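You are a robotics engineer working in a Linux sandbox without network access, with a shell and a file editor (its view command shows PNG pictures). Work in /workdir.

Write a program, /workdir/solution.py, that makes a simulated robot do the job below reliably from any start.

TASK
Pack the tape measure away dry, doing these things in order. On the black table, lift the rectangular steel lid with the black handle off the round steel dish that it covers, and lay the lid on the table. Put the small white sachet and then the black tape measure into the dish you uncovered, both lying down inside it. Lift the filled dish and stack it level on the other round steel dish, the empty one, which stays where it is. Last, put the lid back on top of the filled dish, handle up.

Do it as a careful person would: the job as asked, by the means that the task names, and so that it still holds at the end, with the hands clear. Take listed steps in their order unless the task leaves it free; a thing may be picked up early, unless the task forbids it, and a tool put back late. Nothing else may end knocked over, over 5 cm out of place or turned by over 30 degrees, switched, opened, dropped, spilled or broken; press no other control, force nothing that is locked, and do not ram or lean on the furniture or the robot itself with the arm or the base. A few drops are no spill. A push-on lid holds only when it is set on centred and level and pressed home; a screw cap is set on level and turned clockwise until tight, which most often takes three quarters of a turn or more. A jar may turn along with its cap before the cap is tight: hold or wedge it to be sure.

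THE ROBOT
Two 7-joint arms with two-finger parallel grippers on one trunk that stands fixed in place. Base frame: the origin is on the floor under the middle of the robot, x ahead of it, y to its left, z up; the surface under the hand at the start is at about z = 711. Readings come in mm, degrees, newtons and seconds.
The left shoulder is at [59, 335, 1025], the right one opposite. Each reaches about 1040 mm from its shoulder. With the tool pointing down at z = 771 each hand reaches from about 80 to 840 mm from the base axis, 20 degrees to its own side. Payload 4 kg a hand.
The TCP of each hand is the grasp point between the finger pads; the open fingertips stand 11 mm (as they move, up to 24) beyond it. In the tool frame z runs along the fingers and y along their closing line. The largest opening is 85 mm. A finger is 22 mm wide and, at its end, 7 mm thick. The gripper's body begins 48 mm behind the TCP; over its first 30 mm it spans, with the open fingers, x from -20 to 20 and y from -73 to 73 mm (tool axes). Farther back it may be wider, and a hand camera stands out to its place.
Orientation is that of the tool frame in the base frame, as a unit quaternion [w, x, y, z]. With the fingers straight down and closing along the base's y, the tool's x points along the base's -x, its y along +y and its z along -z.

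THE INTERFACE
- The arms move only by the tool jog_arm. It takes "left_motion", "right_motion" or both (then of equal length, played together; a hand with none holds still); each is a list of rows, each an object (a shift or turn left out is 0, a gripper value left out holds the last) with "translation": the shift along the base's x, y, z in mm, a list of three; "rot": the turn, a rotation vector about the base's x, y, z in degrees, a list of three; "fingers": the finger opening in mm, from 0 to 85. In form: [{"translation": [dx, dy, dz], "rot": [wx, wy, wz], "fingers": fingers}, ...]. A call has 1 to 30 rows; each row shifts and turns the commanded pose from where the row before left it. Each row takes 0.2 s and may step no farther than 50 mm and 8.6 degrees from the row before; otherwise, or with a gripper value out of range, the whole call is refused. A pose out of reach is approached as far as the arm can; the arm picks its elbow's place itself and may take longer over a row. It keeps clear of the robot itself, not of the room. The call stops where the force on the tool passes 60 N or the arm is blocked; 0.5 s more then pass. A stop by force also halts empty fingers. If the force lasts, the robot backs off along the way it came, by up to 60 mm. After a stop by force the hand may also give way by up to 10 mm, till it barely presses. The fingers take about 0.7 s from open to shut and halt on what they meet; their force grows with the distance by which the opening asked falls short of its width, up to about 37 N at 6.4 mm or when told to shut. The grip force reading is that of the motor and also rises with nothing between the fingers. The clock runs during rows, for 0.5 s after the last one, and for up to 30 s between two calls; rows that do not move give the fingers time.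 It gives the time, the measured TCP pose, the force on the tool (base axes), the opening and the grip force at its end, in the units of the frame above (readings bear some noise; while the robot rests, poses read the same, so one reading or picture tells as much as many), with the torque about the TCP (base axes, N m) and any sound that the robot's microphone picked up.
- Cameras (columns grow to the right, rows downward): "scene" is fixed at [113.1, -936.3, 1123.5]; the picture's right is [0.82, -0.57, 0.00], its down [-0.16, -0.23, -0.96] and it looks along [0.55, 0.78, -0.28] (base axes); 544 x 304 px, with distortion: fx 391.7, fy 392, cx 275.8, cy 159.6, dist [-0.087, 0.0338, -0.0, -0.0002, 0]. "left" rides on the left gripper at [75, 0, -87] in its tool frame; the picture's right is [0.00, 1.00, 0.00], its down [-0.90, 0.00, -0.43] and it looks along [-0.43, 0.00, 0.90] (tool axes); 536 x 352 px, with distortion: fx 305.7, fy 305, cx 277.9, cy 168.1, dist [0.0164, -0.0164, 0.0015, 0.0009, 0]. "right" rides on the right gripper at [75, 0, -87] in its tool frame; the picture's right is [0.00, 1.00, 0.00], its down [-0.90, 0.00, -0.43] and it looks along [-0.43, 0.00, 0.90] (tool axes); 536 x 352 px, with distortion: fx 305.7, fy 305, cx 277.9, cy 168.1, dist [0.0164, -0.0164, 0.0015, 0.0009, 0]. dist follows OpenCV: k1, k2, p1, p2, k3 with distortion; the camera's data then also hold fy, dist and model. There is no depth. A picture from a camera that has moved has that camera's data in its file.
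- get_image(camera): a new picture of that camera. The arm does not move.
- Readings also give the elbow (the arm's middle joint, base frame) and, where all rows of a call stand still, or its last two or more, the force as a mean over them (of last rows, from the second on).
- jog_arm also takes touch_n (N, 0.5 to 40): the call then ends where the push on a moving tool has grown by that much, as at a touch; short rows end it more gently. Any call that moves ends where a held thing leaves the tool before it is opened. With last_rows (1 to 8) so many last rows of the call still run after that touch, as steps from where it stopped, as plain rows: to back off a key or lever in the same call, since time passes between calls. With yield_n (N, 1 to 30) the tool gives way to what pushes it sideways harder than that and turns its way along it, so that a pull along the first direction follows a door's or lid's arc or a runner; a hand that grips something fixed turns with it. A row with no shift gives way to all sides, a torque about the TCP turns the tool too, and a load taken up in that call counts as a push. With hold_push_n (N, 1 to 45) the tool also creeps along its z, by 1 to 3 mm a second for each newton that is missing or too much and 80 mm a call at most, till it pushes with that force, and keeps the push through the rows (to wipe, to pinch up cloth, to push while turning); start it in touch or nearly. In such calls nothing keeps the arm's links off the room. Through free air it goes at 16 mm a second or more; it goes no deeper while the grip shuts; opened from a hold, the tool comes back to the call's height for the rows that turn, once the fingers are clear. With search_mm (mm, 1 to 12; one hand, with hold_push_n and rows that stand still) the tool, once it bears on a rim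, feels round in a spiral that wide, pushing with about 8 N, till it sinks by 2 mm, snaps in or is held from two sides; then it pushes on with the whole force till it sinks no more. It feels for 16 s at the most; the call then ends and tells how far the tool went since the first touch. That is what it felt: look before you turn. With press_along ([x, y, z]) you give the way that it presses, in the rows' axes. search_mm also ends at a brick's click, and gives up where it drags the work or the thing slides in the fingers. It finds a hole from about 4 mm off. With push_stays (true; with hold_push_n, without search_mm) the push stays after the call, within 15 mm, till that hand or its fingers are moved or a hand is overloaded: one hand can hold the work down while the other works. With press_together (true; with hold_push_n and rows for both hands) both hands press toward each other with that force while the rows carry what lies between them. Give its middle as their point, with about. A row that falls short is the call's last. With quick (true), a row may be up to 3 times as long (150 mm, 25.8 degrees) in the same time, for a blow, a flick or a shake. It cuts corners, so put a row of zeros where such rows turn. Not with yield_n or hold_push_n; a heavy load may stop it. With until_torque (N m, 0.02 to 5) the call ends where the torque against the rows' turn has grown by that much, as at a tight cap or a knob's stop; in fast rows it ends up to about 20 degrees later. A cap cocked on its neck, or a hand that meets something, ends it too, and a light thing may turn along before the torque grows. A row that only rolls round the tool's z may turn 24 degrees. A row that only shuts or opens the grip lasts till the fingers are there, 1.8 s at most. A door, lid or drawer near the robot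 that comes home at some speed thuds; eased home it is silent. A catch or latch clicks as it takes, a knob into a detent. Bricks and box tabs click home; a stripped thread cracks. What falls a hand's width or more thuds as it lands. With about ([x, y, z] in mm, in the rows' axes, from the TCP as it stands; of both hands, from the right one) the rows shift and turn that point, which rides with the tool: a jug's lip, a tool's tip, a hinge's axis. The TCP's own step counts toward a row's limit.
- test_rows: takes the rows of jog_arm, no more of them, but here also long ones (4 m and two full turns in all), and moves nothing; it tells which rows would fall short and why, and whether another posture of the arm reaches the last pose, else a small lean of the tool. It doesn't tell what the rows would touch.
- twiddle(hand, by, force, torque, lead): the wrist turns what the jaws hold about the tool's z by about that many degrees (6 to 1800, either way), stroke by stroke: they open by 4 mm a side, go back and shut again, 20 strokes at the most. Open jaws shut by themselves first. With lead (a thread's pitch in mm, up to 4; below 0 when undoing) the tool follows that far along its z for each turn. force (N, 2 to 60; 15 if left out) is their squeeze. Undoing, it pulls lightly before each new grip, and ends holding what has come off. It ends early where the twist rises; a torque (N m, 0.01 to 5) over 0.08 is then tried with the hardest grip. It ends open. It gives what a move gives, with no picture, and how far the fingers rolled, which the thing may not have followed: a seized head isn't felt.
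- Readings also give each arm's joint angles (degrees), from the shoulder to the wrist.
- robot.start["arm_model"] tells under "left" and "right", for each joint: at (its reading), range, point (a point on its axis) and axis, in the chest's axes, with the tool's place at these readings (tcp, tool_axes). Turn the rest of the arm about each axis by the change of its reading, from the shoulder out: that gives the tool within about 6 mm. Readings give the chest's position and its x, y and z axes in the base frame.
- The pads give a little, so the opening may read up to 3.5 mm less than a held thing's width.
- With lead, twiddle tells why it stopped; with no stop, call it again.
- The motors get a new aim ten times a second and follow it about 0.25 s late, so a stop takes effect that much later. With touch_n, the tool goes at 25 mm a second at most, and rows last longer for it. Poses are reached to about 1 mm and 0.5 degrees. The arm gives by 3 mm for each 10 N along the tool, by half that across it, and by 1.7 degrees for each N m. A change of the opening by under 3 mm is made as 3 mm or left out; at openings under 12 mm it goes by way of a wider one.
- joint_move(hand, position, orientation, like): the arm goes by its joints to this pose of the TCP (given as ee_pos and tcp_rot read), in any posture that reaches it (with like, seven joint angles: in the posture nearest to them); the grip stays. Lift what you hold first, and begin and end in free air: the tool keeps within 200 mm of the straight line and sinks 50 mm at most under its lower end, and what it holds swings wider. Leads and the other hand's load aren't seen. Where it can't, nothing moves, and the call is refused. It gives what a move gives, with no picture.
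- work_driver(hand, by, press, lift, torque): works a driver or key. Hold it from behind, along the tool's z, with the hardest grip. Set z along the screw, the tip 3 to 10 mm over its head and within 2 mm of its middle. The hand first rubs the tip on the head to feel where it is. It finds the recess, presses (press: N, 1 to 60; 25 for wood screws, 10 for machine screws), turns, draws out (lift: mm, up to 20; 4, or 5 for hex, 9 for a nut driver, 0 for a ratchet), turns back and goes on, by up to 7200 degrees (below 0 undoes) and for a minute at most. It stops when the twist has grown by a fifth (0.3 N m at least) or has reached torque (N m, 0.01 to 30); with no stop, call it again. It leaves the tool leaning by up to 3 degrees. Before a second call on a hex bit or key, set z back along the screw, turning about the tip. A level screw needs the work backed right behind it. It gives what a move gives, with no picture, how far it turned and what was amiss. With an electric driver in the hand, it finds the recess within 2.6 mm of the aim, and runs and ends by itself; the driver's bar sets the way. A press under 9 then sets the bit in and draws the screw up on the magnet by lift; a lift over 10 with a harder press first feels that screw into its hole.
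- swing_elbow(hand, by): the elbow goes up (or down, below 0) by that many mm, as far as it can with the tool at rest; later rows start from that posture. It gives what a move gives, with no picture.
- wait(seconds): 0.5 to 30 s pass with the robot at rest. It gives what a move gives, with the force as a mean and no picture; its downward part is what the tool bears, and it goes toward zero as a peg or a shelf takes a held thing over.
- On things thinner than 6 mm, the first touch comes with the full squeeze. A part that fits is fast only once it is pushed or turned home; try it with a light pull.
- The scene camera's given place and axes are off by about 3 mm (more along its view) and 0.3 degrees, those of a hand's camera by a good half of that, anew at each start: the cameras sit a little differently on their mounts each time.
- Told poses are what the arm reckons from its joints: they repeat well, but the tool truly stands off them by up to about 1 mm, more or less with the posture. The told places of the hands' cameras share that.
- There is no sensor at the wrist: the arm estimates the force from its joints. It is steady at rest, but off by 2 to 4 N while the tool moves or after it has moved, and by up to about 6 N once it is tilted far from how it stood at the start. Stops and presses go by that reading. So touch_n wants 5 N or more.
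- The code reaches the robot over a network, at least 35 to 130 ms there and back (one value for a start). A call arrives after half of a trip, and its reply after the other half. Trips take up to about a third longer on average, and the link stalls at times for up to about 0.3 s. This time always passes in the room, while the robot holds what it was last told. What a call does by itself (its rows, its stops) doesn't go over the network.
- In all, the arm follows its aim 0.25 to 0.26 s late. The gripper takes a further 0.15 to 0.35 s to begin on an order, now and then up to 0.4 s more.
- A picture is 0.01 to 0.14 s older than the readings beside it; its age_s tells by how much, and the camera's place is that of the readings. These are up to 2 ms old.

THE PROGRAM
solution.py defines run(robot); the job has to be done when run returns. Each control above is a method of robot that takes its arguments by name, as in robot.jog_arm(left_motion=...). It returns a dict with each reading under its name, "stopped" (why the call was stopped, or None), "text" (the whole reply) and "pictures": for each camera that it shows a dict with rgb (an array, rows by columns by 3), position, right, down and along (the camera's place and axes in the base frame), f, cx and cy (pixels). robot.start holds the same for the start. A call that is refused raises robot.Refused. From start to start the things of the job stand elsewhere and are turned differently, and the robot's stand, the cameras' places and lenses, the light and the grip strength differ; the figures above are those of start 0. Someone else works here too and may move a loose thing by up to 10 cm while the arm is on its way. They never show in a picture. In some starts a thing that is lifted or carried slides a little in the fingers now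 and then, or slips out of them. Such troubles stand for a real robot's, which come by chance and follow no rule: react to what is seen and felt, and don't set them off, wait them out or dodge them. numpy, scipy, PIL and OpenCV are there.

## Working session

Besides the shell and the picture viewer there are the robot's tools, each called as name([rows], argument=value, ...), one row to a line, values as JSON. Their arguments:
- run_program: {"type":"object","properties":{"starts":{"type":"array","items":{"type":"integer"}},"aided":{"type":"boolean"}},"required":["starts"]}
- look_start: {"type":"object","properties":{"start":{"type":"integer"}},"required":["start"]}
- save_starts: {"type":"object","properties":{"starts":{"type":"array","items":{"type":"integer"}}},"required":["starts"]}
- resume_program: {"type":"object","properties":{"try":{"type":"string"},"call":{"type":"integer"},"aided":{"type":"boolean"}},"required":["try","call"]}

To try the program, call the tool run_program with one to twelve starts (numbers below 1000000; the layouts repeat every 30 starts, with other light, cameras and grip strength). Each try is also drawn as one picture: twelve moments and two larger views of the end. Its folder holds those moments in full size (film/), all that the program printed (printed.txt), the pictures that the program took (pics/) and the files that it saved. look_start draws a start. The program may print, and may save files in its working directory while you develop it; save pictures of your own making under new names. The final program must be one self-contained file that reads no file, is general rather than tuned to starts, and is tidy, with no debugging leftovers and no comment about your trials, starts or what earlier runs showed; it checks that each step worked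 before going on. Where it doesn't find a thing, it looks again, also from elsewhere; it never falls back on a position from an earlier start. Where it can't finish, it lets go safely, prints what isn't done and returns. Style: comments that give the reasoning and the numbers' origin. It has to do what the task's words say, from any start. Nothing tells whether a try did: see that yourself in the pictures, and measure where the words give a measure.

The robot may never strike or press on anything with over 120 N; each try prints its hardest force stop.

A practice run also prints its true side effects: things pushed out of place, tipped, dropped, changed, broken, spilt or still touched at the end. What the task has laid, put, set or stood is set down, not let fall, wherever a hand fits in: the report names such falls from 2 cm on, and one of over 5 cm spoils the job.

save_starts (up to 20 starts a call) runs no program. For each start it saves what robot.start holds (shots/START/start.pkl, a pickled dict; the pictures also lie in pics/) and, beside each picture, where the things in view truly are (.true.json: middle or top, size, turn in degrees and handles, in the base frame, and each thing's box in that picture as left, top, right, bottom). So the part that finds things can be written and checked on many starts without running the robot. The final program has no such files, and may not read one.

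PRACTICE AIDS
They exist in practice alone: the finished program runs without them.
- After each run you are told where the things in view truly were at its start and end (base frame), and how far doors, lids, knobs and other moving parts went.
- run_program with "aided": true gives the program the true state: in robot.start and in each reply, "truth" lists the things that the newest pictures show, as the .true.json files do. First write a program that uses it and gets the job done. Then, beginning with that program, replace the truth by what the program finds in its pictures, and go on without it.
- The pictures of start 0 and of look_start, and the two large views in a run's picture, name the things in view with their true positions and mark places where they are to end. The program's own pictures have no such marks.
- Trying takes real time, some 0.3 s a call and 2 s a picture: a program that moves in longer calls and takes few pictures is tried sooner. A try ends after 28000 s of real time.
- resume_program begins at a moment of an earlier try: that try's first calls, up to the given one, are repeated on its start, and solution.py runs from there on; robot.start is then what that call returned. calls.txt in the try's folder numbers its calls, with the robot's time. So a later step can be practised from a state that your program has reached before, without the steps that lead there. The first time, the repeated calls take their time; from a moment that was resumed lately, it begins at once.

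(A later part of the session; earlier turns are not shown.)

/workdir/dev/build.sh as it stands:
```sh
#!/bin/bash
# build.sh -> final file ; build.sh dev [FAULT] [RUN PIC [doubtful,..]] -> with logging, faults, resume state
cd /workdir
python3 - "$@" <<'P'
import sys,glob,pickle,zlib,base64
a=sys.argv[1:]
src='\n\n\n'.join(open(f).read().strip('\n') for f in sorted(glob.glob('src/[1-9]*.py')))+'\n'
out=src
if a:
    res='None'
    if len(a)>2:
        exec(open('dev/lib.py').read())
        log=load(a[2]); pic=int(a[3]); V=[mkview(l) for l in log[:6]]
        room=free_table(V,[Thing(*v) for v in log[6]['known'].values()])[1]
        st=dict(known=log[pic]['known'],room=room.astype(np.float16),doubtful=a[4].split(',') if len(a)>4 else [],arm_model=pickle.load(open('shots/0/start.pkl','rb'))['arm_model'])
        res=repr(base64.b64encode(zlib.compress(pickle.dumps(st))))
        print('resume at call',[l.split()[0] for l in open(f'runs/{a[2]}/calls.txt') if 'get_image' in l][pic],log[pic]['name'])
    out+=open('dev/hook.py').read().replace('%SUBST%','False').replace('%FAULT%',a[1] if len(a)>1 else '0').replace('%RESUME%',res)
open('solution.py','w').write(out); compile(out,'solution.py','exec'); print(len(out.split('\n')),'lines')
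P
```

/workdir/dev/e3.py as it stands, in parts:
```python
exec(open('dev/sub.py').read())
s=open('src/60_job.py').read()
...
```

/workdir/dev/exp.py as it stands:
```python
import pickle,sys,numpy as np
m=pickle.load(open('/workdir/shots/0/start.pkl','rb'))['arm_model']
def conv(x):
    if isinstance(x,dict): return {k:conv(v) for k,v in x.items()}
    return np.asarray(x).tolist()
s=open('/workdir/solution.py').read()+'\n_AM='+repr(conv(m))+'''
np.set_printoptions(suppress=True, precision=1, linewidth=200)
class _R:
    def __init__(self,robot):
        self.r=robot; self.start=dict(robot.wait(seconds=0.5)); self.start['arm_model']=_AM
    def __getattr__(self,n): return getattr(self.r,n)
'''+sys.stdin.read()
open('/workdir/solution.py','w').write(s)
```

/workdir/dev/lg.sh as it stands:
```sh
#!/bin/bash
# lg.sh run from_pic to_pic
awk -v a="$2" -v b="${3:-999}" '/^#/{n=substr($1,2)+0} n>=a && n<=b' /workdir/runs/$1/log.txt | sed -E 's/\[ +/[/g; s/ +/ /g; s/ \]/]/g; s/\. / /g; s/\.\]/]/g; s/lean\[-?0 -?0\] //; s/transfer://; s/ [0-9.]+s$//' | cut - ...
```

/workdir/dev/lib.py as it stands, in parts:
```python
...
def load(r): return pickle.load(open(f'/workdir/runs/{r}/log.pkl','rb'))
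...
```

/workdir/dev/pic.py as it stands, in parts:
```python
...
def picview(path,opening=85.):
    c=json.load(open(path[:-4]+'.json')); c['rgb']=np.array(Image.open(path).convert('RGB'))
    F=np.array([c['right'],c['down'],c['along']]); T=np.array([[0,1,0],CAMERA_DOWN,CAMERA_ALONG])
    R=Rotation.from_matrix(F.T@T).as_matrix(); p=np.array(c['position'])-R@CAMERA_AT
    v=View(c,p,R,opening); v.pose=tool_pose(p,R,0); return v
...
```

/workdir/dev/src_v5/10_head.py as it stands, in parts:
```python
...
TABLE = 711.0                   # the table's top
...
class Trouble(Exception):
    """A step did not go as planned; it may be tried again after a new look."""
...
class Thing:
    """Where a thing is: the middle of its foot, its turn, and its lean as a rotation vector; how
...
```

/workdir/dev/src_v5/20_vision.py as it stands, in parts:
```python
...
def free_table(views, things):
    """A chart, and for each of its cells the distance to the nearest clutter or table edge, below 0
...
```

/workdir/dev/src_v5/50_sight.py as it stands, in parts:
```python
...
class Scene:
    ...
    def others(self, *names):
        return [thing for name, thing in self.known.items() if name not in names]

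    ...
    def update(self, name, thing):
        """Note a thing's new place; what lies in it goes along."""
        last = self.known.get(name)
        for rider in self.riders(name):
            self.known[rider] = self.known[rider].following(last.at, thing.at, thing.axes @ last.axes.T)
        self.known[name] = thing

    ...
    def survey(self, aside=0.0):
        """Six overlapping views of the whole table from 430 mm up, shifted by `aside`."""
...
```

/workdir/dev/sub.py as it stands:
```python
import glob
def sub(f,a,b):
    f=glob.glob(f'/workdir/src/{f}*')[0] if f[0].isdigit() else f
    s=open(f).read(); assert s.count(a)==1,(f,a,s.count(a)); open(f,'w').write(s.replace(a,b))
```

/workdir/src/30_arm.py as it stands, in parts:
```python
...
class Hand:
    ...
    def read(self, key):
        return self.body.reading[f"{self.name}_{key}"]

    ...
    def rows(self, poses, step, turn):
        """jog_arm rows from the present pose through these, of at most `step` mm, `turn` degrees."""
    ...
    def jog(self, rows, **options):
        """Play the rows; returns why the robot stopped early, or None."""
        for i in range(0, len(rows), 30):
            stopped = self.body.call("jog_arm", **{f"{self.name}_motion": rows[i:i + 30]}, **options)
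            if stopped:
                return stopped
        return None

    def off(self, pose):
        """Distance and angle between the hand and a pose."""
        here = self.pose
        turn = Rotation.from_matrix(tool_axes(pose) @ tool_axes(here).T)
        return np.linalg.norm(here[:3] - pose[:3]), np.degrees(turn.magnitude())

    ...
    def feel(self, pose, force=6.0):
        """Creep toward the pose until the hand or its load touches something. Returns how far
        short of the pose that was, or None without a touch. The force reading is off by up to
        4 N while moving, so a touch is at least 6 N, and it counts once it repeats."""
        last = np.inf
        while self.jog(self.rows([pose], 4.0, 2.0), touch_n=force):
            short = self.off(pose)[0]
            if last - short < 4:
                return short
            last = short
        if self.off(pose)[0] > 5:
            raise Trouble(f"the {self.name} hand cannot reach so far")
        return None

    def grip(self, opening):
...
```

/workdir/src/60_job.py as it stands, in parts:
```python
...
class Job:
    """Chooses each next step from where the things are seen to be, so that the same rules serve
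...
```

run_program(starts=[1032,1037], aided=true)

```text
start 1032: the program ran to its end; ended at 326 s after 234 calls; force stops 0; side effects: none; picture: runs/034_start1032/film.png
truly, at the start (base frame, mm): parts bath lid middle [636.0, 64.0, 772.0], turned 90.0 degrees; black card table top [716.0, -66.0, 711.0], turned 90.0 degrees; desiccant sachet middle [968.0, -29.0, 713.0], turned -160.0 degrees; steel parts dish middle [636.0, 64.0, 732.0], turned 90.0 degrees; tape measure middle [564.0, -102.0, 728.0], turned 25.0 degrees; steel parts dish middle [853.0, 269.0, 732.0], turned -19.0 degrees; yellow square head middle [438.0, -190.0, 721.0], slid to 0.0 (shut -20.0, open 301.0); square lock nut middle [429.0, -178.0, 724.0], turned to 180.0 degrees (shut 0.0, open 180.0); short bush bracket middle [427.0, -419.0, 780.0], turned to 0.0 degrees (shut 0.0, open 45.0); tape lock slide middle [572.0, -129.0, 725.0], slid to 0.0 (shut 0.0, open 6.0); tape hook middle [587.0, -118.0, 725.0], slid to -0.0 (shut 0.0, open 210.0); test supply middle [613.0, 540.0, 763.0], turned 90.0 degrees; combination square middle [431.0, -40.0, 717.0], turned 76.0 degrees; blue bleed nipple cap middle [677.0, -470.0, 788.0], turned 99.0 degrees; mobile phone middle [732.0, -121.0, 716.0], turned 57.0 degrees; test supply plug middle [467.0, 670.0, 811.0], turned 90.0 degrees
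truly, at the end (base frame, mm): parts bath lid middle [854.0, 272.0, 790.0], turned -130.0 degrees; black card table top [716.0, -66.0, 711.0], turned 90.0 degrees; steel parts dish middle [853.0, 270.0, 746.0], turned 99.0 degrees; steel parts dish middle [853.0, 270.0, 732.0], turned -19.0 degrees; short bush bracket middle [427.0, -419.0, 780.0], turned to 0.0 degrees (shut 0.0, open 45.0); far sway bar arm middle [334.0, -543.0, 753.0], turned to -0.0 degrees (shut 0.0, open 25.0); test supply plug middle [467.0, 670.0, 811.0], turned 90.0 degrees; test supply middle [613.0, 540.0, 763.0], turned 90.0 degrees; blue bleed nipple cap middle [677.0, -470.0, 788.0], turned 99.0 degrees; yellow square head middle [438.0, -190.0, 721.0], slid to 0.0 (shut -20.0, open 301.0)
truly, parts that move: yellow square head slides from -20 (shut) to 301 (open) mm: 0 at the start, 0 to 0 on the way, 0 at the end; square lock nut turns from 0 (shut) to 180 (open) degrees: 180 at the start, 180 to 180 on the way, 180 at the end; short bush bracket turns from 0 (shut) to 45 (open) degrees: 0 at the start, 0 to 0 on the way, 0 at the end; tape lock slide slides from 0 (shut) to 6 (open) mm: 0 at the start, 0 to 0 on the way, 0 at the end; tape hook slides from 0 (shut) to 210 (open) mm: -0 at the start, -0 to -0 on the way, -0 at the end; far sway bar arm turns from 0 (shut) to 25 (open) degrees: -0 at the start, -0 to -0 on the way, -0 at the end; test supply power key slides from 0 (shut) to 2 (open) mm: -0 at the start, -0 to -0 on the way, -0 at the end; loom connector turns from -15 (shut) to 60 (open) degrees: -1.1 at the start, -1.1 to -1.1 on the way, -1.1 at the end
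Trouble: the dish slid in the fingers.
Trouble: the lid slipped out of the fingers.
The tape measure is packed away.
bad 1 notfound 2 slid 1 pics 57

start 1037: the program ran to its end; ended at 310 s after 212 calls; force stops 0; side effects: none; picture: runs/034_start1037/film.png
truly, at the start (base frame, mm): parts bath lid middle [586.0, 64.0, 772.0], turned 90.0 degrees; black card table top [666.0, -66.0, 711.0], turned 90.0 degrees; desiccant sachet middle [745.0, 176.0, 713.0], turned -85.0 degrees; steel parts dish middle [586.0, 64.0, 732.0], turned 90.0 degrees; tape measure middle [493.0, -115.0, 728.0], turned -120.0 degrees; steel parts dish middle [923.0, 234.0, 732.0], turned -39.0 degrees; tape hook middle [465.0, -115.0, 725.0], slid to -0.0 (shut 0.0, open 210.0); tape lock slide middle [471.0, -98.0, 725.0], slid to 0.0 (shut 0.0, open 6.0); yellow square head middle [388.0, -190.0, 721.0], slid to 0.0 (shut -20.0, open 301.0); mobile phone middle [682.0, -121.0, 716.0], turned 57.0 degrees; combination square middle [381.0, -40.0, 717.0], turned 76.0 degrees; short bush bracket middle [377.0, -419.0, 780.0], turned to 0.0 degrees (shut 0.0, open 45.0); sway bar middle [819.0, -490.0, 757.0], turned 99.0 degrees; test supply middle [563.0, 540.0, 763.0], turned 90.0 degrees; loom connector middle [878.0, -320.0, 802.0], turned to -1.1 degrees (shut -15.0, open 60.0)
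truly, at the end (base frame, mm): parts bath lid middle [922.0, 234.0, 790.0], turned 170.0 degrees; black card table top [666.0, -66.0, 711.0], turned 90.0 degrees; steel parts dish middle [923.0, 234.0, 746.0], turned -164.0 degrees; steel parts dish middle [923.0, 234.0, 732.0], turned -39.0 degrees; short bush bracket middle [377.0, -419.0, 780.0], turned to 0.0 degrees (shut 0.0, open 45.0); blue bleed nipple cap middle [627.0, -470.0, 788.0], turned 99.0 degrees; test supply middle [563.0, 540.0, 763.0], turned 90.0 degrees; far sway bar arm middle [284.0, -543.0, 753.0], turned to -0.0 degrees (shut 0.0, open 25.0); test supply plug middle [417.0, 670.0, 811.0], turned 90.0 degrees; yellow square head middle [388.0, -190.0, 721.0], slid to 0.0 (shut -20.0, open 301.0); test supply power key middle [645.0, 576.0, 738.0], slid to -0.0 (shut 0.0, open 2.0); sway bar middle [819.0, -490.0, 757.0], turned 99.0 degrees
truly, parts that move: tape hook slides from 0 (shut) to 210 (open) mm: -0 at the start, -0 to -0 on the way, -0 at the end; tape lock slide slides from 0 (shut) to 6 (open) mm: 0 at the start, 0 to 0 on the way, 0 at the end; yellow square head slides from -20 (shut) to 301 (open) mm: 0 at the start, 0 to 0 on the way, 0 at the end; short bush bracket turns from 0 (shut) to 45 (open) degrees: 0 at the start, 0 to 0 on the way, 0 at the end; loom connector turns from -15 (shut) to 60 (open) degrees: -1.1 at the start, -1.1 to -1.1 on the way, -1.1 at the end; far sway bar arm turns from 0 (shut) to 25 (open) degrees: -0 at the start, -0 to -0 on the way, -0 at the end; square lock nut turns from 0 (shut) to 180 (open) degrees: 180 at the start, 180 to 180 on the way, 180 at the end; test supply power key slides from 0 (shut) to 2 (open) mm: -0 at the start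, -0 to -0 on the way, -0 at the end
Trouble: the sachet is no longer under the hand.
The tape measure is packed away.
bad 1 notfound 2 slid 0 pics 51
```

```bash
cd /workdir && dev/lg.sh 034_start1032 6 | cut -c1-190
```

```text
#6 t81 uncover/lid/reach_for l [634 65 869 -90 0 -0] w32.0
 loc lid ok [636 66.2 753] y90 s1.00 err[-0 2.2 0] dyaw0 ttilt0 moved2
 feel() -> None at [636.4 66.4 794] F[-1.2 0.1 0.6] w32.0
#7 t86 uncover/lid/pick l [636 66 794 -90 -0 0] w32.0
 near lid s1.00 err[-0 2.2 0] dyaw0 ttilt0
 grip 0 -> 8.6 g22
#8 t88 uncover/lid/deliver/carry l [636 66 821 -90 -0 0] w8.6
 held tilt0 s0.80/t0 s0.81/t3 err[-0.1 2.1 0.3] dyaw0 ttilt0 g22
#9 t90 uncover/lid/deliver/carry l [586 130 822 -60 0 -0] w8.6
 held tilt0 s0.80/t0 s0.80/t0 err[-1.3 1.5 0.6] dyaw0 ttilt0 g22
#10 t92 uncover/lid/deliver/carry l [536 193 821 -30 -0 0] w8.6
 held tilt0 s0.81/t1 s0.81/t1 err[-2.7 1.6 -0.3] dyaw-0 ttilt0 g22
#11 t94 uncover/lid/deliver/carry l [486 256 820 -0 -0 0] w8.6
 held tilt0 s0.61/t3 s0.62/t1 err[-1.9 -0.1 0.3] dyaw0 ttilt0 g22
 loc dish NOTFOUND [636 66.2 711] y0 s0.00 err[-0 2.2 0] dyaw0 ttilt0 moved0
 feel() -> 10.2 at [486.4 256.7 752.1] F[0 0.3 -1] w8.6
#12 t107 review/seek:lid/look_near l [490 256 909 -0 5 -0] w85.0
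 loc lid ok [486 256.7 711] y180 s1.00 err[-3 -0.3 0] dyaw0 ttilt0 moved1
#13 t110 pack/review/seek:dish/look_near l [602 65 868 0 15 -0] w85.0
 loc dish ok [632.7 63.4 711] y0 s0.89 err[-3.3 -0.6 0] dyaw0 ttilt0 moved4
#14 t114 pack/review/seek:sachet/look_near l [890 -9 845 -15 35 0] w85.0
 loc sachet ok [965.9 -28.3 711] y20 s0.80 err[-2.1 0.7 0] dyaw-0 ttilt0 moved6
 plan sachet r c4.7 pick[956 -32 735 20 45 0] place[655 50 749 -30 45 0] goal[664 45 725 330 0]
#15 t124 pack/sachet/reach_for r [905 -50 788 19 45 0] w60.5
 loc sachet ok [970.7 -31.1 711] y19 s0.70 err[2.7 -2.1 0] dyaw-1 ttilt0 moved6
 feel() -> None at [961.9 -34.9 735.6] F[-2.4 0.7 1.4] w60.5
 feel() -> 12.6 at [962.5 -33.7 731.7] F[-2.9 1.3 3.9] w60.5
#16 t133 pack/sachet/pick r [961 -35 734 19 45 1] w60.5
 near sachet s0.88 err[2.7 -2.1 0] dyaw-1 ttilt0
 grip 36 -> 40.0 g21
#17 t137 pack/sachet/deliver/carry r [962 -34 802 19 45 0] w40.0
 held tilt0 err[1.4 0.3 -1.2] dyaw-1 ttilt0 g20
#18 t142 pack/sachet/deliver/carry r [654 50 805 -30 45 0] w40.0
 held tilt0 err[1.3 -0.4 0.2] dyaw-1 ttilt0 g20
 loc dish ok [636.9 59.4 711] y0 s0.81 err[0.9 -4.6 0] dyaw0 ttilt0 moved6
#19 t143 pack/sachet/deliver/carry r [654 50 803 -30 44 0] w40.0
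 held tilt0 err[1.4 -0.3 0.6] dyaw-1 ttilt0 g20
#20 t143 pack/sachet/deliver/carry r [659 46 803 -30 45 0] w40.0
 held tilt0 err[1.9 -0.6 0.3] dyaw-1 ttilt0 g21
 loc dish ok [636.7 59.6 711] y0 s0.76 err[0.7 -4.4 0] dyaw0 ttilt0 moved0
 feel() -> 10.3 at [659 46.2 749] F[-1.1 0.6 0.6] w40.0
#21 t158 review/seek:dish/look_near r [584 90 858 -30 25 0] w85.3
 loc dish ok [636.3 59.6 711] y0 s0.80 err[0.3 -4.4 0] dyaw0 ttilt0 moved0
 loc sachet ok [667.9 37.1 725] y-30 s0.67 err[1.9 -4.9 0] dyaw-1 ttilt0 moved4
#22 t162 pack/review/seek:tape/look_near r [507 -72 859 -30 25 0] w85.3
 loc tape ok [564.5 -103.4 711] y24 s0.82 err[0.5 -1.4 -0.5] dyaw-1 ttilt0 moved5
 plan tape r c1.8 pick[569 -101 735 -66 -0 0] place[619 75 749 -30 -0 0] goal[616 71 725 60 0]
#23 t168 pack/tape/reach_for r [569 -101 809 -66 0 -0] w78.1
 loc tape ok [561.9 -103.1 711] y25 s0.87 err[-2.1 -1.1 -0.5] dyaw0 ttilt0 moved3
 feel() -> None at [566.4 -101.2 733.6] F[-0.3 0.3 1.9] w78.1
#24 t172 pack/tape/pick r [566 -101 734 -64 0 -0] w78.1
 near tape s0.74 err[-2.1 -1.1 -0.5] dyaw0 ttilt0
 grip 0 -> 56.2 g22
#25 t176 pack/tape/deliver/carry r [566 -101 802 -64 0 -0] w56.2
 held tilt0 s0.79/t5 s0.81/t7 err[-0.3 0.3 0] dyaw1 ttilt0 g22
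#26 t178 pack/tape/deliver/carry r [617 71 803 -30 -0 0] w56.2
 held tilt0 s0.78/t5 s0.79/t6 err[0.2 0.1 -0.7] dyaw2 ttilt0 g22
 loc dish ok [636.6 59.9 711] y0 s0.67 err[0.6 -4.1 0] dyaw0 ttilt0 moved0
 feel() -> 9.9 at [617.1 71.6 747.9] F[-1 0.2 1] w56.2
#27 t190 review/seek:dish/look_near r [608 77 868 -30 15 0] w85.3
 loc dish ok [636.5 59.4 711] y0 s0.85 err[0.5 -4.6 0] dyaw0 ttilt0 moved0
 loc tape ok [615 69 725] y60 s0.96 err[-2 -2 -0.5] dyaw1 ttilt0 moved3
 loc sachet ok [667.2 37.6 725] y-29 s0.66 err[0.2 -4.4 0] dyaw-0 ttilt0 moved1
#28 t206 stack/review/seek:spare/look_near l [813 316 867 -45 25 0] w85.0
 loc spare ok [850.4 271.4 711] y0 s0.90 err[-2.6 2.4 0] dyaw0 ttilt0 moved6
 plan dish l c4.2 pick[574 23 751 -60 -0 22] place[788 235 765 -60 -0 22] goal[850 271 725 0 0]
#29 t210 stack/dish/reach_for l [549 9 821 -60 -0 22] w20.2
 loc dish ok [634.6 65.3 711] y0 s0.82 err[-1.4 1.3 0] dyaw0 ttilt0 moved6
 feel() -> None at [571 29 751.2] F[-0.5 -1.2 0.4] w20.2
#30 t214 stack/dish/pick l [571 29 751 -60 0 22] w20.2
 near dish s0.77 err[-1.4 1.3 0] dyaw0 ttilt0
 grip 0 -> 2.9 g17
#31 t218 stack/dish/deliver/carry l [571 29 811 -60 0 22] w2.9
 held tilt0 s0.59/t2 s0.58/t2 err[2 -1.5 -0.5] dyaw0 ttilt2 g18
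#32 t220 stack/dish/deliver/carry l [602 58 811 -60 -0 22] w2.9
 held tilt0 s0.59/t2 s0.60/t2 err[1.3 -1.2 -1.6] dyaw0 ttilt2 g18
#33 t221 stack/dish/deliver/carry l [633 88 811 -60 0 22] w2.9
 held tilt0 s0.62/t2 s0.62/t2 err[0.9 -0.6 -1.1] dyaw-0 ttilt2 g17
#34 t222 stack/dish/deliver/carry l [664 117 811 -60 -0 22] w4.3
 held SLID tilt7 s0.38/t8 s0.60/t7 err[-0.5 1.8 -1.1] dyaw-0 ttilt7 g20
 TROUBLE the dish slid in the fingers
 feel(12.0,) -> 9.5 at [664.2 115.8 760.7] F[-1 -2.1 -1.1] w2.9
#35 t234 review/seek:dish/look_near l [675 160 853 -60 14 15] w85.3
 loc dish ok [726.7 158.3 711] y1 s0.85 err[-2.3 1.3 0] dyaw0 ttilt0 moved5
 loc tape ok [705 166.9 725] y65 s0.92 err[-3 3.9 -0.5] dyaw0 ttilt0 moved1
 loc sachet ok [760.4 141.8 725] y-23 s0.72 err[-0.6 1.8 0] dyaw0 ttilt0 moved5
#36 t238 stack/review/seek:spare/look_near l [798 279 862 -60 15 15] w85.3
 loc spare ok [850.6 271.1 711] y0 s0.80 err[-2.4 2.1 0] dyaw0 ttilt0 moved0
 plan dish l c4.3 pick[671 112 751 -50 -0 22] place[794 226 765 -51 -0 22] goal[851 271 725 0 0]
#37 t241 stack/dish/reach_for l [650 94 822 -50 -0 22] w20.2
 loc dish ok [727 158.1 711] y1 s0.87 err[-2 1.1 0] dyaw0 ttilt0 moved0
 feel() -> None at [671.9 112.7 750.2] F[-0.2 -0.8 0.2] w20.2
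#38 t246 stack/dish/pick l [672 113 750 -50 0 22] w20.2
 near dish s0.82 err[-2 1.1 0] dyaw0 ttilt0
 grip 0 -> 4.7 g20
#39 t249 stack/dish/deliver/carry l [672 113 811 -50 0 21] w4.7
 held tilt0 s0.60/t1 s0.61/t1 err[1.4 -1.3 0.1] dyaw0 ttilt1 g19
#40 t251 stack/dish/deliver/carry l [702 141 810 -50 -0 22] w4.7
 held tilt0 s0.58/t1 s0.59/t1 err[1 -2.2 -0.8] dyaw0 ttilt1 g20
#41 t252 stack/dish/deliver/carry l [734 170 811 -51 0 22] w4.7
 held tilt0 s0.56/t3 s0.57/t2 err[1.5 -1.7 -0.3] dyaw-0 ttilt1 g20
#42 t254 stack/dish/deliver/carry l [764 198 812 -51 1 21] w4.7
 held tilt0 s0.58/t1 s0.58/t1 err[0.4 -1.1 -0.4] dyaw0 ttilt1 g20
#43 t256 stack/dish/deliver/carry l [794 226 811 -52 0 22] w4.7
 held tilt0 s0.56/t1 s0.55/t2 err[1.2 -1.3 -0.3] dyaw-0 ttilt1 g20
 loc spare ok [851 270.6 711] y0 s0.48 err[-2 1.6 0] dyaw0 ttilt0 moved1
 feel() -> None at [795.5 226.2 778.2] F[-0.5 -0.3 -2.4] w4.7
#44 t265 review/seek:dish/look_near l [800 265 890 -45 15 15] w85.0
 loc dish ok [849.6 271.1 725] y0 s0.83 err[-3.4 1.1 0] dyaw0 ttilt0 moved2
 loc tape ok [827.6 279.5 739] y70 s0.93 err[-4.4 3.5 -0.5] dyaw0 ttilt0 moved1
 loc sachet ok [882.3 266.6 739] y-9 s0.71 err[-1.7 1.6 0] dyaw-0 ttilt0 moved13
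 plan lid l c1.8 pick[486 259 755 0 -0 -21] place[848 273 815 50 -0 -21] goal[850 271 771 230 0]
#45 t270 cover/lid/reach_for l [484 286 824 -0 -0 -21] w31.7
 loc lid ok [484.2 257.2 711] y180 s0.99 err[-4.8 0.2 0] dyaw-0 ttilt0 moved2
 feel() -> None at [484.6 260.6 754.4] F[0.5 -0.1 1.9] w31.7
#46 t275 cover/lid/pick l [485 261 754 -0 -0 -21] w31.7
 near lid s0.99 err[-4.8 0.2 0] dyaw-0 ttilt0
 grip 0 -> 8.6 g22
 STOP jog_arm stopped in row 4 (left hand): the held thing left the tool; the commanded pose is now the measured one
 TROUBLE the left hand did not arrive: stopped in row 4 (left hand): the held thing left the tool; the commanded pose is now the measured one
 TROUBLE the lid slipped out of the fingers
#47 t284 review/seek:lid/look_near l [488 257 989 -0 5 0] w85.3
 loc lid ok [487.1 253.7 711] y180 s1.00 err[-2.9 0.7 0] dyaw-1 ttilt0 moved4
#48 t288 review/seek:dish/look_near l [790 271 872 0 25 -0] w85.3
 loc dish ok [849.5 269.8 725] y0 s0.90 err[-3.5 -0.2 0] dyaw0 ttilt0 moved1
 plan lid l c1.8 pick[487 256 755 0 -0 -21] place[848 271 815 50 -0 -21] goal[849 270 771 230 0]
#49 t292 cover/lid/reach_for l [486 283 825 0 0 -21] w31.7
 loc lid ok [485.9 253.8 711] y181 s0.99 err[-4.1 0.8 0] dyaw-0 ttilt0 moved1
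 feel() -> None at [485.2 255.4 755] F[-0.4 -0.7 1.4] w31.7
#50 t297 cover/lid/pick l [485 255 755 1 0 -21] w31.7
 near lid s0.99 err[-4.1 0.8 0] dyaw-0 ttilt0
 grip 0 -> 8.6 g22
#51 t300 cover/lid/deliver/carry l [485 256 835 1 0 -21] w8.6
 held tilt0 s0.84/t0 s0.82/t4 err[-4.5 2.6 -0.1] dyaw-0 ttilt0 g22
#52 t302 cover/lid/deliver/carry l [576 260 834 13 0 -21] w8.6
 held tilt0 s0.85/t1 s0.82/t3 err[-4.5 1.4 0.5] dyaw-0 ttilt0 g22
#53 t304 cover/lid/deliver/carry l [667 263 834 25 0 -21] w8.6
 held tilt0 s0.83/t2 s0.82/t4 err[-5.1 0.9 -0.2] dyaw-1 ttilt0 g22
#54 t306 cover/lid/deliver/carry l [756 268 835 38 0 -21] w8.6
 held tilt0 s0.80/t4 s0.80/t1 err[-4.2 0 -0.3] dyaw-0 ttilt0 g22
#55 t308 cover/lid/deliver/carry l [848 272 833 50 0 -21] w8.6
 held tilt0 s0.81/t3 s0.81/t3 err[-4.2 -1.6 0.4] dyaw-0 ttilt0 g22
 loc dish NOTFOUND [849.5 269.8 725] y0 s0.90 err[-3.5 -0.2 0] dyaw0 ttilt0 moved0
 feel() -> 10.5 at [847.8 270.9 815.4] F[0.5 -1.5 -2.1] w8.6
#56 t317 review/seek:lid/look_near l [793 285 962 45 15 -15] w85.3
 loc lid ok [849 269.5 771] y231 s0.98 err[-5 -2.5 0] dyaw1 ttilt4 moved1
```

```bash
cd /workdir && grep -n -B8 -A6 "TROUBLE" runs/034_start1037/log.txt | cut -c1-190; grep BAD runs/034_start1037/log.txt; cat runs/031_start1037/printed.txt
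```

```text
33-   loc sachet  ok [745.  176.3 711. ] y96 lean[0. 0.] s0.85 err[-0.   0.3  0. ] dyaw1 ttilt0 moved1 0.3s
34-   plan sachet l c1.5 pick[745. 176. 734.   6.   0.   0.] place[622.  64. 748.  -0.   0.   0.] goal[622.  64. 725.  90.   1.] 0.6s
35-#15 t118 pack/transfer:sachet/reach_for l [745. 176. 810.   6.   0.   0.] w60.4
36-   loc sachet  ok [743.1 176.  711. ] y96 lean[0. 0.] s0.78 err[-1.9 -0.   0. ] dyaw1 ttilt0 moved2 0.3s
37-   feel() -> None at [742.6 175.3 734.4] F[ 1.3 -1.6  0.7] w60.4
38-   feel() -> 11.9 at [743.5 175.6 730.1] F[ 0.3 -0.6  1.4] w60.4
39-#16 t126 pack/transfer:sachet/pick l [743. 176. 734.   6.   0.  -0.] w60.4
40-   near sachet s0.10 err[ 21.1 -55.    0. ] dyaw-3 ttilt0 BAD
41:   TROUBLE the sachet is no longer under the hand
42-#17 t134 review/seek:dish/look_near l [580.  64. 870.  -0.   5.   0.] w85.1
43-   loc dish  ok [585.5  63.5 711. ] y0 lean[0. 0.] s0.84 err[-0.5 -0.5  0. ] dyaw0 ttilt0 moved0 0.3s
44-#18 t137 review/seek:sachet/look_near l [685. 160. 858.  15.  25.   0.] w85.1
45-   loc sachet  ok [721.7 231.3 711. ] y100 lean[0. 0.] s0.82 err[-0.3  0.3  0. ] dyaw1 ttilt0 moved59 0.3s
46-#19 t140 pack/review/seek:dish/look_near l [527.  48. 859.  15.  25.  -0.] w85.1
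47-   loc dish  ok [585.2  63.7 711. ] y0 lean[0. 0.] s0.85 err[-0.8 -0.3  0. ] dyaw0 ttilt0 moved0 0.3s
   near sachet s0.10 err[ 21.1 -55.    0. ] dyaw-3 ttilt0 BAD
Trouble: the lid is not between the fingers.
Trouble: the lid slipped out of the fingers.
Trouble: the left hand cannot reach so far.
The tape measure is packed away.
```

```bash
cd /workdir && cat dev/pic.py; python3 - <<'E'
import json,glob
calls=open('/workdir/runs/031_start1037/calls.txt').read().split('\n')
print(len(calls))
fs=sorted(glob.glob('/workdir/runs/031_start1037/pics/*.json'))
gi=[c for c in calls if 'get_image' in c]
print(len(fs),len(gi))
print(json.load(open(fs[10])).keys())
for f,c in zip(fs[-len(gi):],gi):
    j=json.load(open(f)); print(f.split('/')[-1],c,[round(x) for x in j['position']],[round(x,2) for x in j['along']])
E
```

```text
# views from the pictures that an unaided try saved
exec(open('/workdir/dev/lib.py').read())
from PIL import Image
def picview(path,opening=85.):
    c=json.load(open(path[:-4]+'.json')); c['rgb']=np.array(Image.open(path).convert('RGB'))
    F=np.array([c['right'],c['down'],c['along']]); T=np.array([[0,1,0],CAMERA_DOWN,CAMERA_ALONG])
    R=Rotation.from_matrix(F.T@T).as_matrix(); p=np.array(c['position'])-R@CAMERA_AT
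    v=View(c,p,R,opening); v.pose=tool_pose(p,R,0); return v
def pics(run): return [f for f in sorted(glob.glob(f'/workdir/runs/{run}/pics/*.png')) if '/000_' not in f]
255
65 62
dict_keys(['position', 'right', 'down', 'along', 'f', 'cx', 'cy', 'fy', 'dist', 'model', 'age_s'])
006_left.json 5 15.1 s get_image [501, 211, 1141] [-0.01, -0.01, -1.0]
010_left.json 9 17.7 s get_image [671, 210, 1141] [-0.01, 0.0, -1.0]
015_left.json 13 20.1 s get_image [806, 210, 1144] [0.13, 0.0, -0.99]
022_right.json 18 35.1 s get_image [500, -110, 1140] [-0.01, 0.01, -1.0]
026_right.json 22 37.7 s get_image [672, -110, 1141] [-0.01, -0.0, -1.0]
031_right.json 26 40.2 s get_image [804, -109, 1144] [0.13, -0.0, -0.99]
038_left.json 32 80.9 s get_image [585, 85, 971] [0.0, -0.08, -1.0]
042_left.json 35 85.4 s get_image [586, 46, 906] [0.0, -0.07, -1.0]
046_left.json 38 87.8 s get_image [585, 46, 924] [0.0, -0.07, -1.0]
048_left.json 40 89.7 s get_image [683, 31, 924] [0.02, -0.07, -1.0]
050_left.json 42 91.5 s get_image [776, 18, 924] [0.04, -0.05, -1.0]
053_left.json 44 93.7 s get_image [868, 7, 923] [0.07, -0.03, -1.0]
064_left.json 53 106.0 s get_image [825, 34, 1012] [-0.01, 0.0, -1.0]
068_left.json 57 109.5 s get_image [601, 55, 971] [-0.16, 0.09, -0.98]
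073_left.json 61 112.4 s get_image [760, 170, 971] [-0.16, 0.09, -0.98]
077_left.json 65 116.9 s get_image [747, 147, 912] [-0.02, 0.18, -0.98]
084_left.json 71 124.8 s get_image [751, 127, 841] [-0.02, 0.18, -0.98]
087_left.json 74 127.7 s get_image [751, 128, 900] [-0.02, 0.19, -0.98]
090_left.json 76 130.4 s get_image [585, 50, 901] [-0.0, 0.18, -0.98]
100_left.json 85 140.8 s get_image [586, 92, 969] [-0.0, 0.01, -1.0]
104_left.json 89 144.1 s get_image [493, -86, 970] [-0.0, 0.01, -1.0]
109_left.json 93 150.3 s get_image [561, -151, 897] [-0.37, 0.22, -0.9]
113_left.json 96 154.8 s get_image [559, -149, 822] [-0.37, 0.22, -0.9]
116_left.json 99 158.0 s get_image [559, -149, 882] [-0.38, 0.22, -0.9]
118_left.json 101 160.7 s get_image [586, -34, 882] [-0.0, 0.43, -0.9]
128_left.json 110 171.1 s get_image [586, 2, 964] [-0.0, 0.35, -0.94]
133_left.json 114 175.7 s get_image [898, 251, 969] [-0.01, 0.0, -1.0]
137_left.json 118 180.2 s get_image [508, -68, 901] [0.08, 0.54, -0.84]
141_left.json 121 184.6 s get_image [533, -55, 834] [0.08, 0.54, -0.84]
144_left.json 124 187.1 s get_image [533, -55, 894] [0.07, 0.54, -0.84]
146_left.json 126 188.3 s get_image [568, -35, 893] [0.09, 0.54, -0.84]
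148_left.json 128 189.8 s get_image [603, -14, 894] [0.1, 0.54, -0.84]
150_left.json 130 191.1 s get_image [639, 5, 894] [0.1, 0.53, -0.84]
152_left.json 132 192.5 s get_image [674, 26, 893] [0.12, 0.53, -0.84]
154_left.json 134 193.9 s get_image [708, 46, 894] [0.13, 0.53, -0.84]
157_left.json 136 195.3 s get_image [744, 67, 894] [0.14, 0.52, -0.84]
159_left.json 138 196.8 s get_image [780, 86, 894] [0.14, 0.52, -0.84]
161_left.json 140 198.8 s get_image [814, 108, 895] [0.16, 0.52, -0.84]
163_left.json 142 200.1 s get_image [850, 126, 892] [0.17, 0.52, -0.84]
173_left.json 151 211.2 s get_image [855, 224, 990] [0.19, 0.13, -0.97]
178_left.json 156 216.5 s get_image [837, 26, 930] [0.07, -0.04, -1.0]
183_left.json 160 222.8 s get_image [869, 8, 865] [0.06, -0.04, -1.0]
192_left.json 168 230.7 s get_image [825, 33, 1010] [-0.01, 0.01, -1.0]
196_left.json 172 234.2 s get_image [897, 250, 984] [-0.01, 0.0, -1.0]
200_left.json 176 238.6 s get_image [857, 13, 922] [0.22, -0.11, -0.97]
204_left.json 179 243.3 s get_image [899, -9, 866] [0.22, -0.11, -0.97]
213_left.json 188 251.6 s get_image [829, 34, 1082] [0.14, -0.09, -0.99]
217_left.json 192 255.4 s get_image [897, 252, 988] [-0.01, 0.0, -1.0]
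222_left.json 196 259.1 s get_image [863, 9, 923] [0.23, -0.1, -0.97]
226_left.json 200 264.7 s get_image [906, -10, 866] [0.23, -0.1, -0.97]
229_left.json 203 267.5 s get_image [907, -11, 952] [0.23, -0.1, -0.97]
231_left.json 205 269.8 s get_image [910, 72, 950] [0.22, -0.11, -0.97]
234_left.json 207 271.6 s get_image [914, 154, 950] [0.22, -0.11, -0.97]
236_left.json 209 273.9 s get_image [918, 240, 948] [0.22, -0.12, -0.97]
252_left.json 224 298.4 s get_image [740, 172, 1009] [-0.01, 0.01, -1.0]
256_left.json 228 301.7 s get_image [897, 252, 988] [-0.01, 0.0, -1.0]
261_left.json 232 304.9 s get_image [739, 175, 927] [0.08, -0.14, -0.99]
264_left.json 235 309.8 s get_image [761, 138, 866] [0.08, -0.15, -0.99]
267_left.json 238 312.6 s get_image [761, 137, 944] [0.08, -0.14, -0.99]
269_left.json 240 315.1 s get_image [845, 185, 946] [0.12, -0.12, -0.99]
271_left.json 242 317.1 s get_image [929, 231, 946] [0.14, -0.09, -0.99]
281_left.json 251 327.5 s get_image [890, 244, 1071] [-0.01, 0.01, -1.0]
```

```bash
cd /workdir && sed -n 205,226p runs/031_start1037/calls.txt; python3 - <<'E'
exec(open('/workdir/dev/pic.py').read())
ims=[]
for n in ('178','183','192','204','213','226','231','236','252'):
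    f=f'/workdir/runs/031_start1037/pics/{n}_left.png'; v=picview(f); print(n,v.pose)
    ims.append(cv2.resize(np.array(Image.open(f).convert('RGB')),None,fx=.7,fy=.7,interpolation=cv2.INTER_AREA))
Image.fromarray(np.vstack([np.hstack(ims[i:i+3]) for i in (0,3,6)])).save('/workdir/dev/v.png')
E
```

```text
205 269.8 s get_image
206 271.5 s jog_arm
207 271.6 s get_image
208 273.9 s jog_arm
209 273.9 s get_image
210 275.2 s jog_arm
211 277.6 s jog_arm
212 278.5 s jog_arm
213 282.1 s jog_arm
214 282.9 s jog_arm
215 283.6 s jog_arm
216 289.0 s jog_arm
217 290.4 s jog_arm
218 291.5 s jog_arm
219 292.9 s jog_arm
220 294.0 s jog_arm
221 295.2 s jog_arm
222 296.9 s joint_move
223 298.3 s jog_arm
224 298.4 s get_image
225 299.1 s test_rows
226 299.8 s jog_arm
178 [818.5  36.5 816.7 -29.9  30.   -0.4]
183 [850.4  18.2 751.9 -30.4  29.9  -0.4]
192 [798.   49.6 899.7 -30.4  25.    0.3]
204 [897.7  -7.7 750.8 -27.1  39.9   0.1]
213 [819.2  38.8 967.3 -29.6  35.1  -0.2]
226 [905.   -9.2 751.5 -25.5  39.8   0.4]
231 [908.7  73.4 834.8 -27.   39.9   0.3]
236 [917.  241.  833.5 -30.1  39.8   0.4]
252 [724.5 200.1 898.4 -60.3  24.7  -0.1]
```

View /workdir/dev/v.png

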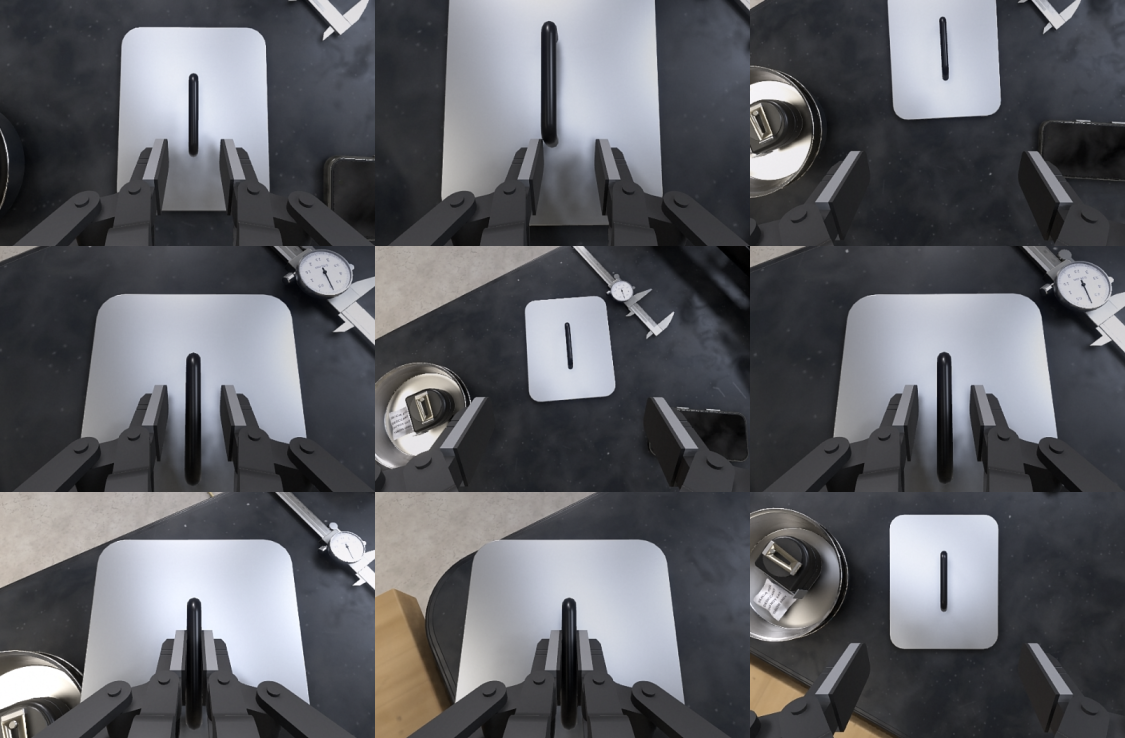

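```bash
cd /workdir && cat > dev/e4.py <<'E'
exec(open('dev/sub.py').read())
sub('30','''        4 N while moving, so a touch is at least 6 N, and it counts once it repeats."""
        last = np.inf
        while self.jog(self.rows([pose], 4.0, 2.0), touch_n=force):
            short = self.off(pose)[0]
            if last - short < 4:
                return short
            last = short
        if self.off(pose)[0] > 5:
            raise Trouble(f"the {self.name} hand cannot reach so far")
        return None
''','''        4 N while moving, so a touch is at least 6 N, and counts once a new try gets no farther."""
        last = np.inf
        while True:
            touched = self.jog(self.rows([pose], 4.0, 2.0), touch_n=force)
            short = self.off(pose)[0]
            if not touched and short < 5:
                return None
            if last - short < 4:
                return short
            if not touched:
                raise Trouble(f"the {self.name} hand cannot reach so far")
            last = short
''')
E
python3 dev/e4.py; dev/build.sh; python3 dev/exp.py <<'E'
_J=Job.__init__
def _j(self,robot):
    _J(self,_R(robot)); sc=self.scene
    T=lambda k,x,y,yaw=0.:Thing(k,np.array([x,y,TABLE]),yaw,score=1)
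    sc.known.update(lid=T('lid',472,256,180),dish=T('dish',636,64),spare=T('dish',853,269),sachet=T('sachet',968,-29,20),tape=T('tape',564,-102,25))
    sc.table=free_table(sc.survey(),sc.others()+[T('sachet',1034,30,35)]); self.doubtful=['dish','sachet']
Job.__init__=_j
_os=Job.open_steps
def _o(self):
    s=_os(self); print(s[0][1] if s else None, self.known['sachet'].at); return s
Job.open_steps=_o
E
```

```text
1747 lines
```

resume_program(try="031_start1032", call=90)

```text
start 1032: the program ran to its end; ended at 418 s after 213 calls; force stops 0; side effects: none; picture: runs/035_start1032/film.png
truly, at the start (base frame, mm): parts bath lid middle [636.0, 64.0, 772.0], turned 90.0 degrees; black card table top [716.0, -66.0, 711.0], turned 90.0 degrees; desiccant sachet middle [968.0, -29.0, 713.0], turned -160.0 degrees; steel parts dish middle [636.0, 64.0, 732.0], turned 90.0 degrees; tape measure middle [564.0, -102.0, 728.0], turned 25.0 degrees; steel parts dish middle [853.0, 269.0, 732.0], turned -19.0 degrees; yellow square head middle [438.0, -190.0, 721.0], slid to 0.0 (shut -20.0, open 301.0); square lock nut middle [429.0, -178.0, 724.0], turned to 180.0 degrees (shut 0.0, open 180.0); short bush bracket middle [427.0, -419.0, 780.0], turned to 0.0 degrees (shut 0.0, open 45.0); tape lock slide middle [572.0, -129.0, 725.0], slid to 0.0 (shut 0.0, open 6.0); tape hook middle [587.0, -118.0, 725.0], slid to -0.0 (shut 0.0, open 210.0); test supply middle [613.0, 540.0, 763.0], turned 90.0 degrees; combination square middle [431.0, -40.0, 717.0], turned 76.0 degrees; blue bleed nipple cap middle [677.0, -470.0, 788.0], turned 99.0 degrees; mobile phone middle [732.0, -121.0, 716.0], turned 57.0 degrees; test supply plug middle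 [467.0, 670.0, 811.0], turned 90.0 degrees
truly, at the end (base frame, mm): parts bath lid middle [853.0, 269.0, 791.0], turned -129.0 degrees; black card table top [716.0, -66.0, 711.0], turned 90.0 degrees; steel parts dish middle [853.0, 270.0, 746.0], turned 87.0 degrees; tape measure middle [861.0, 284.0, 756.0], turned -36.0 degrees; steel parts dish middle [853.0, 269.0, 732.0], turned -19.0 degrees; short bush bracket middle [427.0, -419.0, 780.0], turned to 0.0 degrees (shut 0.0, open 45.0); far sway bar arm middle [334.0, -543.0, 753.0], turned to -0.0 degrees (shut 0.0, open 25.0); test supply plug middle [467.0, 670.0, 811.0], turned 90.0 degrees; test supply middle [613.0, 540.0, 763.0], turned 90.0 degrees; blue bleed nipple cap middle [677.0, -470.0, 788.0], turned 99.0 degrees; yellow square head middle [438.0, -190.0, 721.0], slid to 0.0 (shut -20.0, open 301.0)
truly, parts that move: yellow square head slides from -20 (shut) to 301 (open) mm: 0 at the start, 0 to 0 on the way, 0 at the end; square lock nut turns from 0 (shut) to 180 (open) degrees: 180 at the start, 180 to 180 on the way, 180 at the end; short bush bracket turns from 0 (shut) to 45 (open) degrees: 0 at the start, 0 to 0 on the way, 0 at the end; tape lock slide slides from 0 (shut) to 6 (open) mm: 0 at the start, 0 to 0 on the way, 0 at the end; tape hook slides from 0 (shut) to 210 (open) mm: -0 at the start, -0 to -0 on the way, -0 at the end; far sway bar arm turns from 0 (shut) to 25 (open) degrees: -0 at the start, -0 to -0 on the way, -0 at the end; test supply power key slides from 0 (shut) to 2 (open) mm: -0 at the start, -0 to -0 on the way, -0 at the end; loom connector turns from -15 (shut) to 60 (open) degrees: -1.1 at the start, -1.1 to -1.1 on the way, -1.1 at the end
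drawing the sachet within reach [1038.4   28.7  711. ]
putting the sachet into the dish [966.5  51.4 711. ]
Trouble: the sachet slipped out of the fingers.
putting the sachet into the dish [965.6  52.4 711. ]
putting the tape into the dish [615.5  34.1 725. ]
stacking the dish on the other one [615.7  34.8 725. ]
putting the lid back on [827.3 237.2 739. ]
None [827.3 237.2 739. ]
None [827.3 237.2 739. ]
The tape measure is packed away.
```

```bash
cd /workdir && dev/build.sh && cp solution.py dev/final_v3.py && python3 -m pyflakes solution.py; awk 'length>110' solution.py; ls runs | sed 's/.*start//' | sort -n | uniq | awk '$1>=1000' | tr '\n' ' '
```

```text
1747 lines
1020 1021 1022 1023 1024 1025 1026 1027 1028 1029 1030 1031 1032 1033 1034 1035 1036 1037 1038 1039 1053 1083 
python3.13: No module named pyflakes
```

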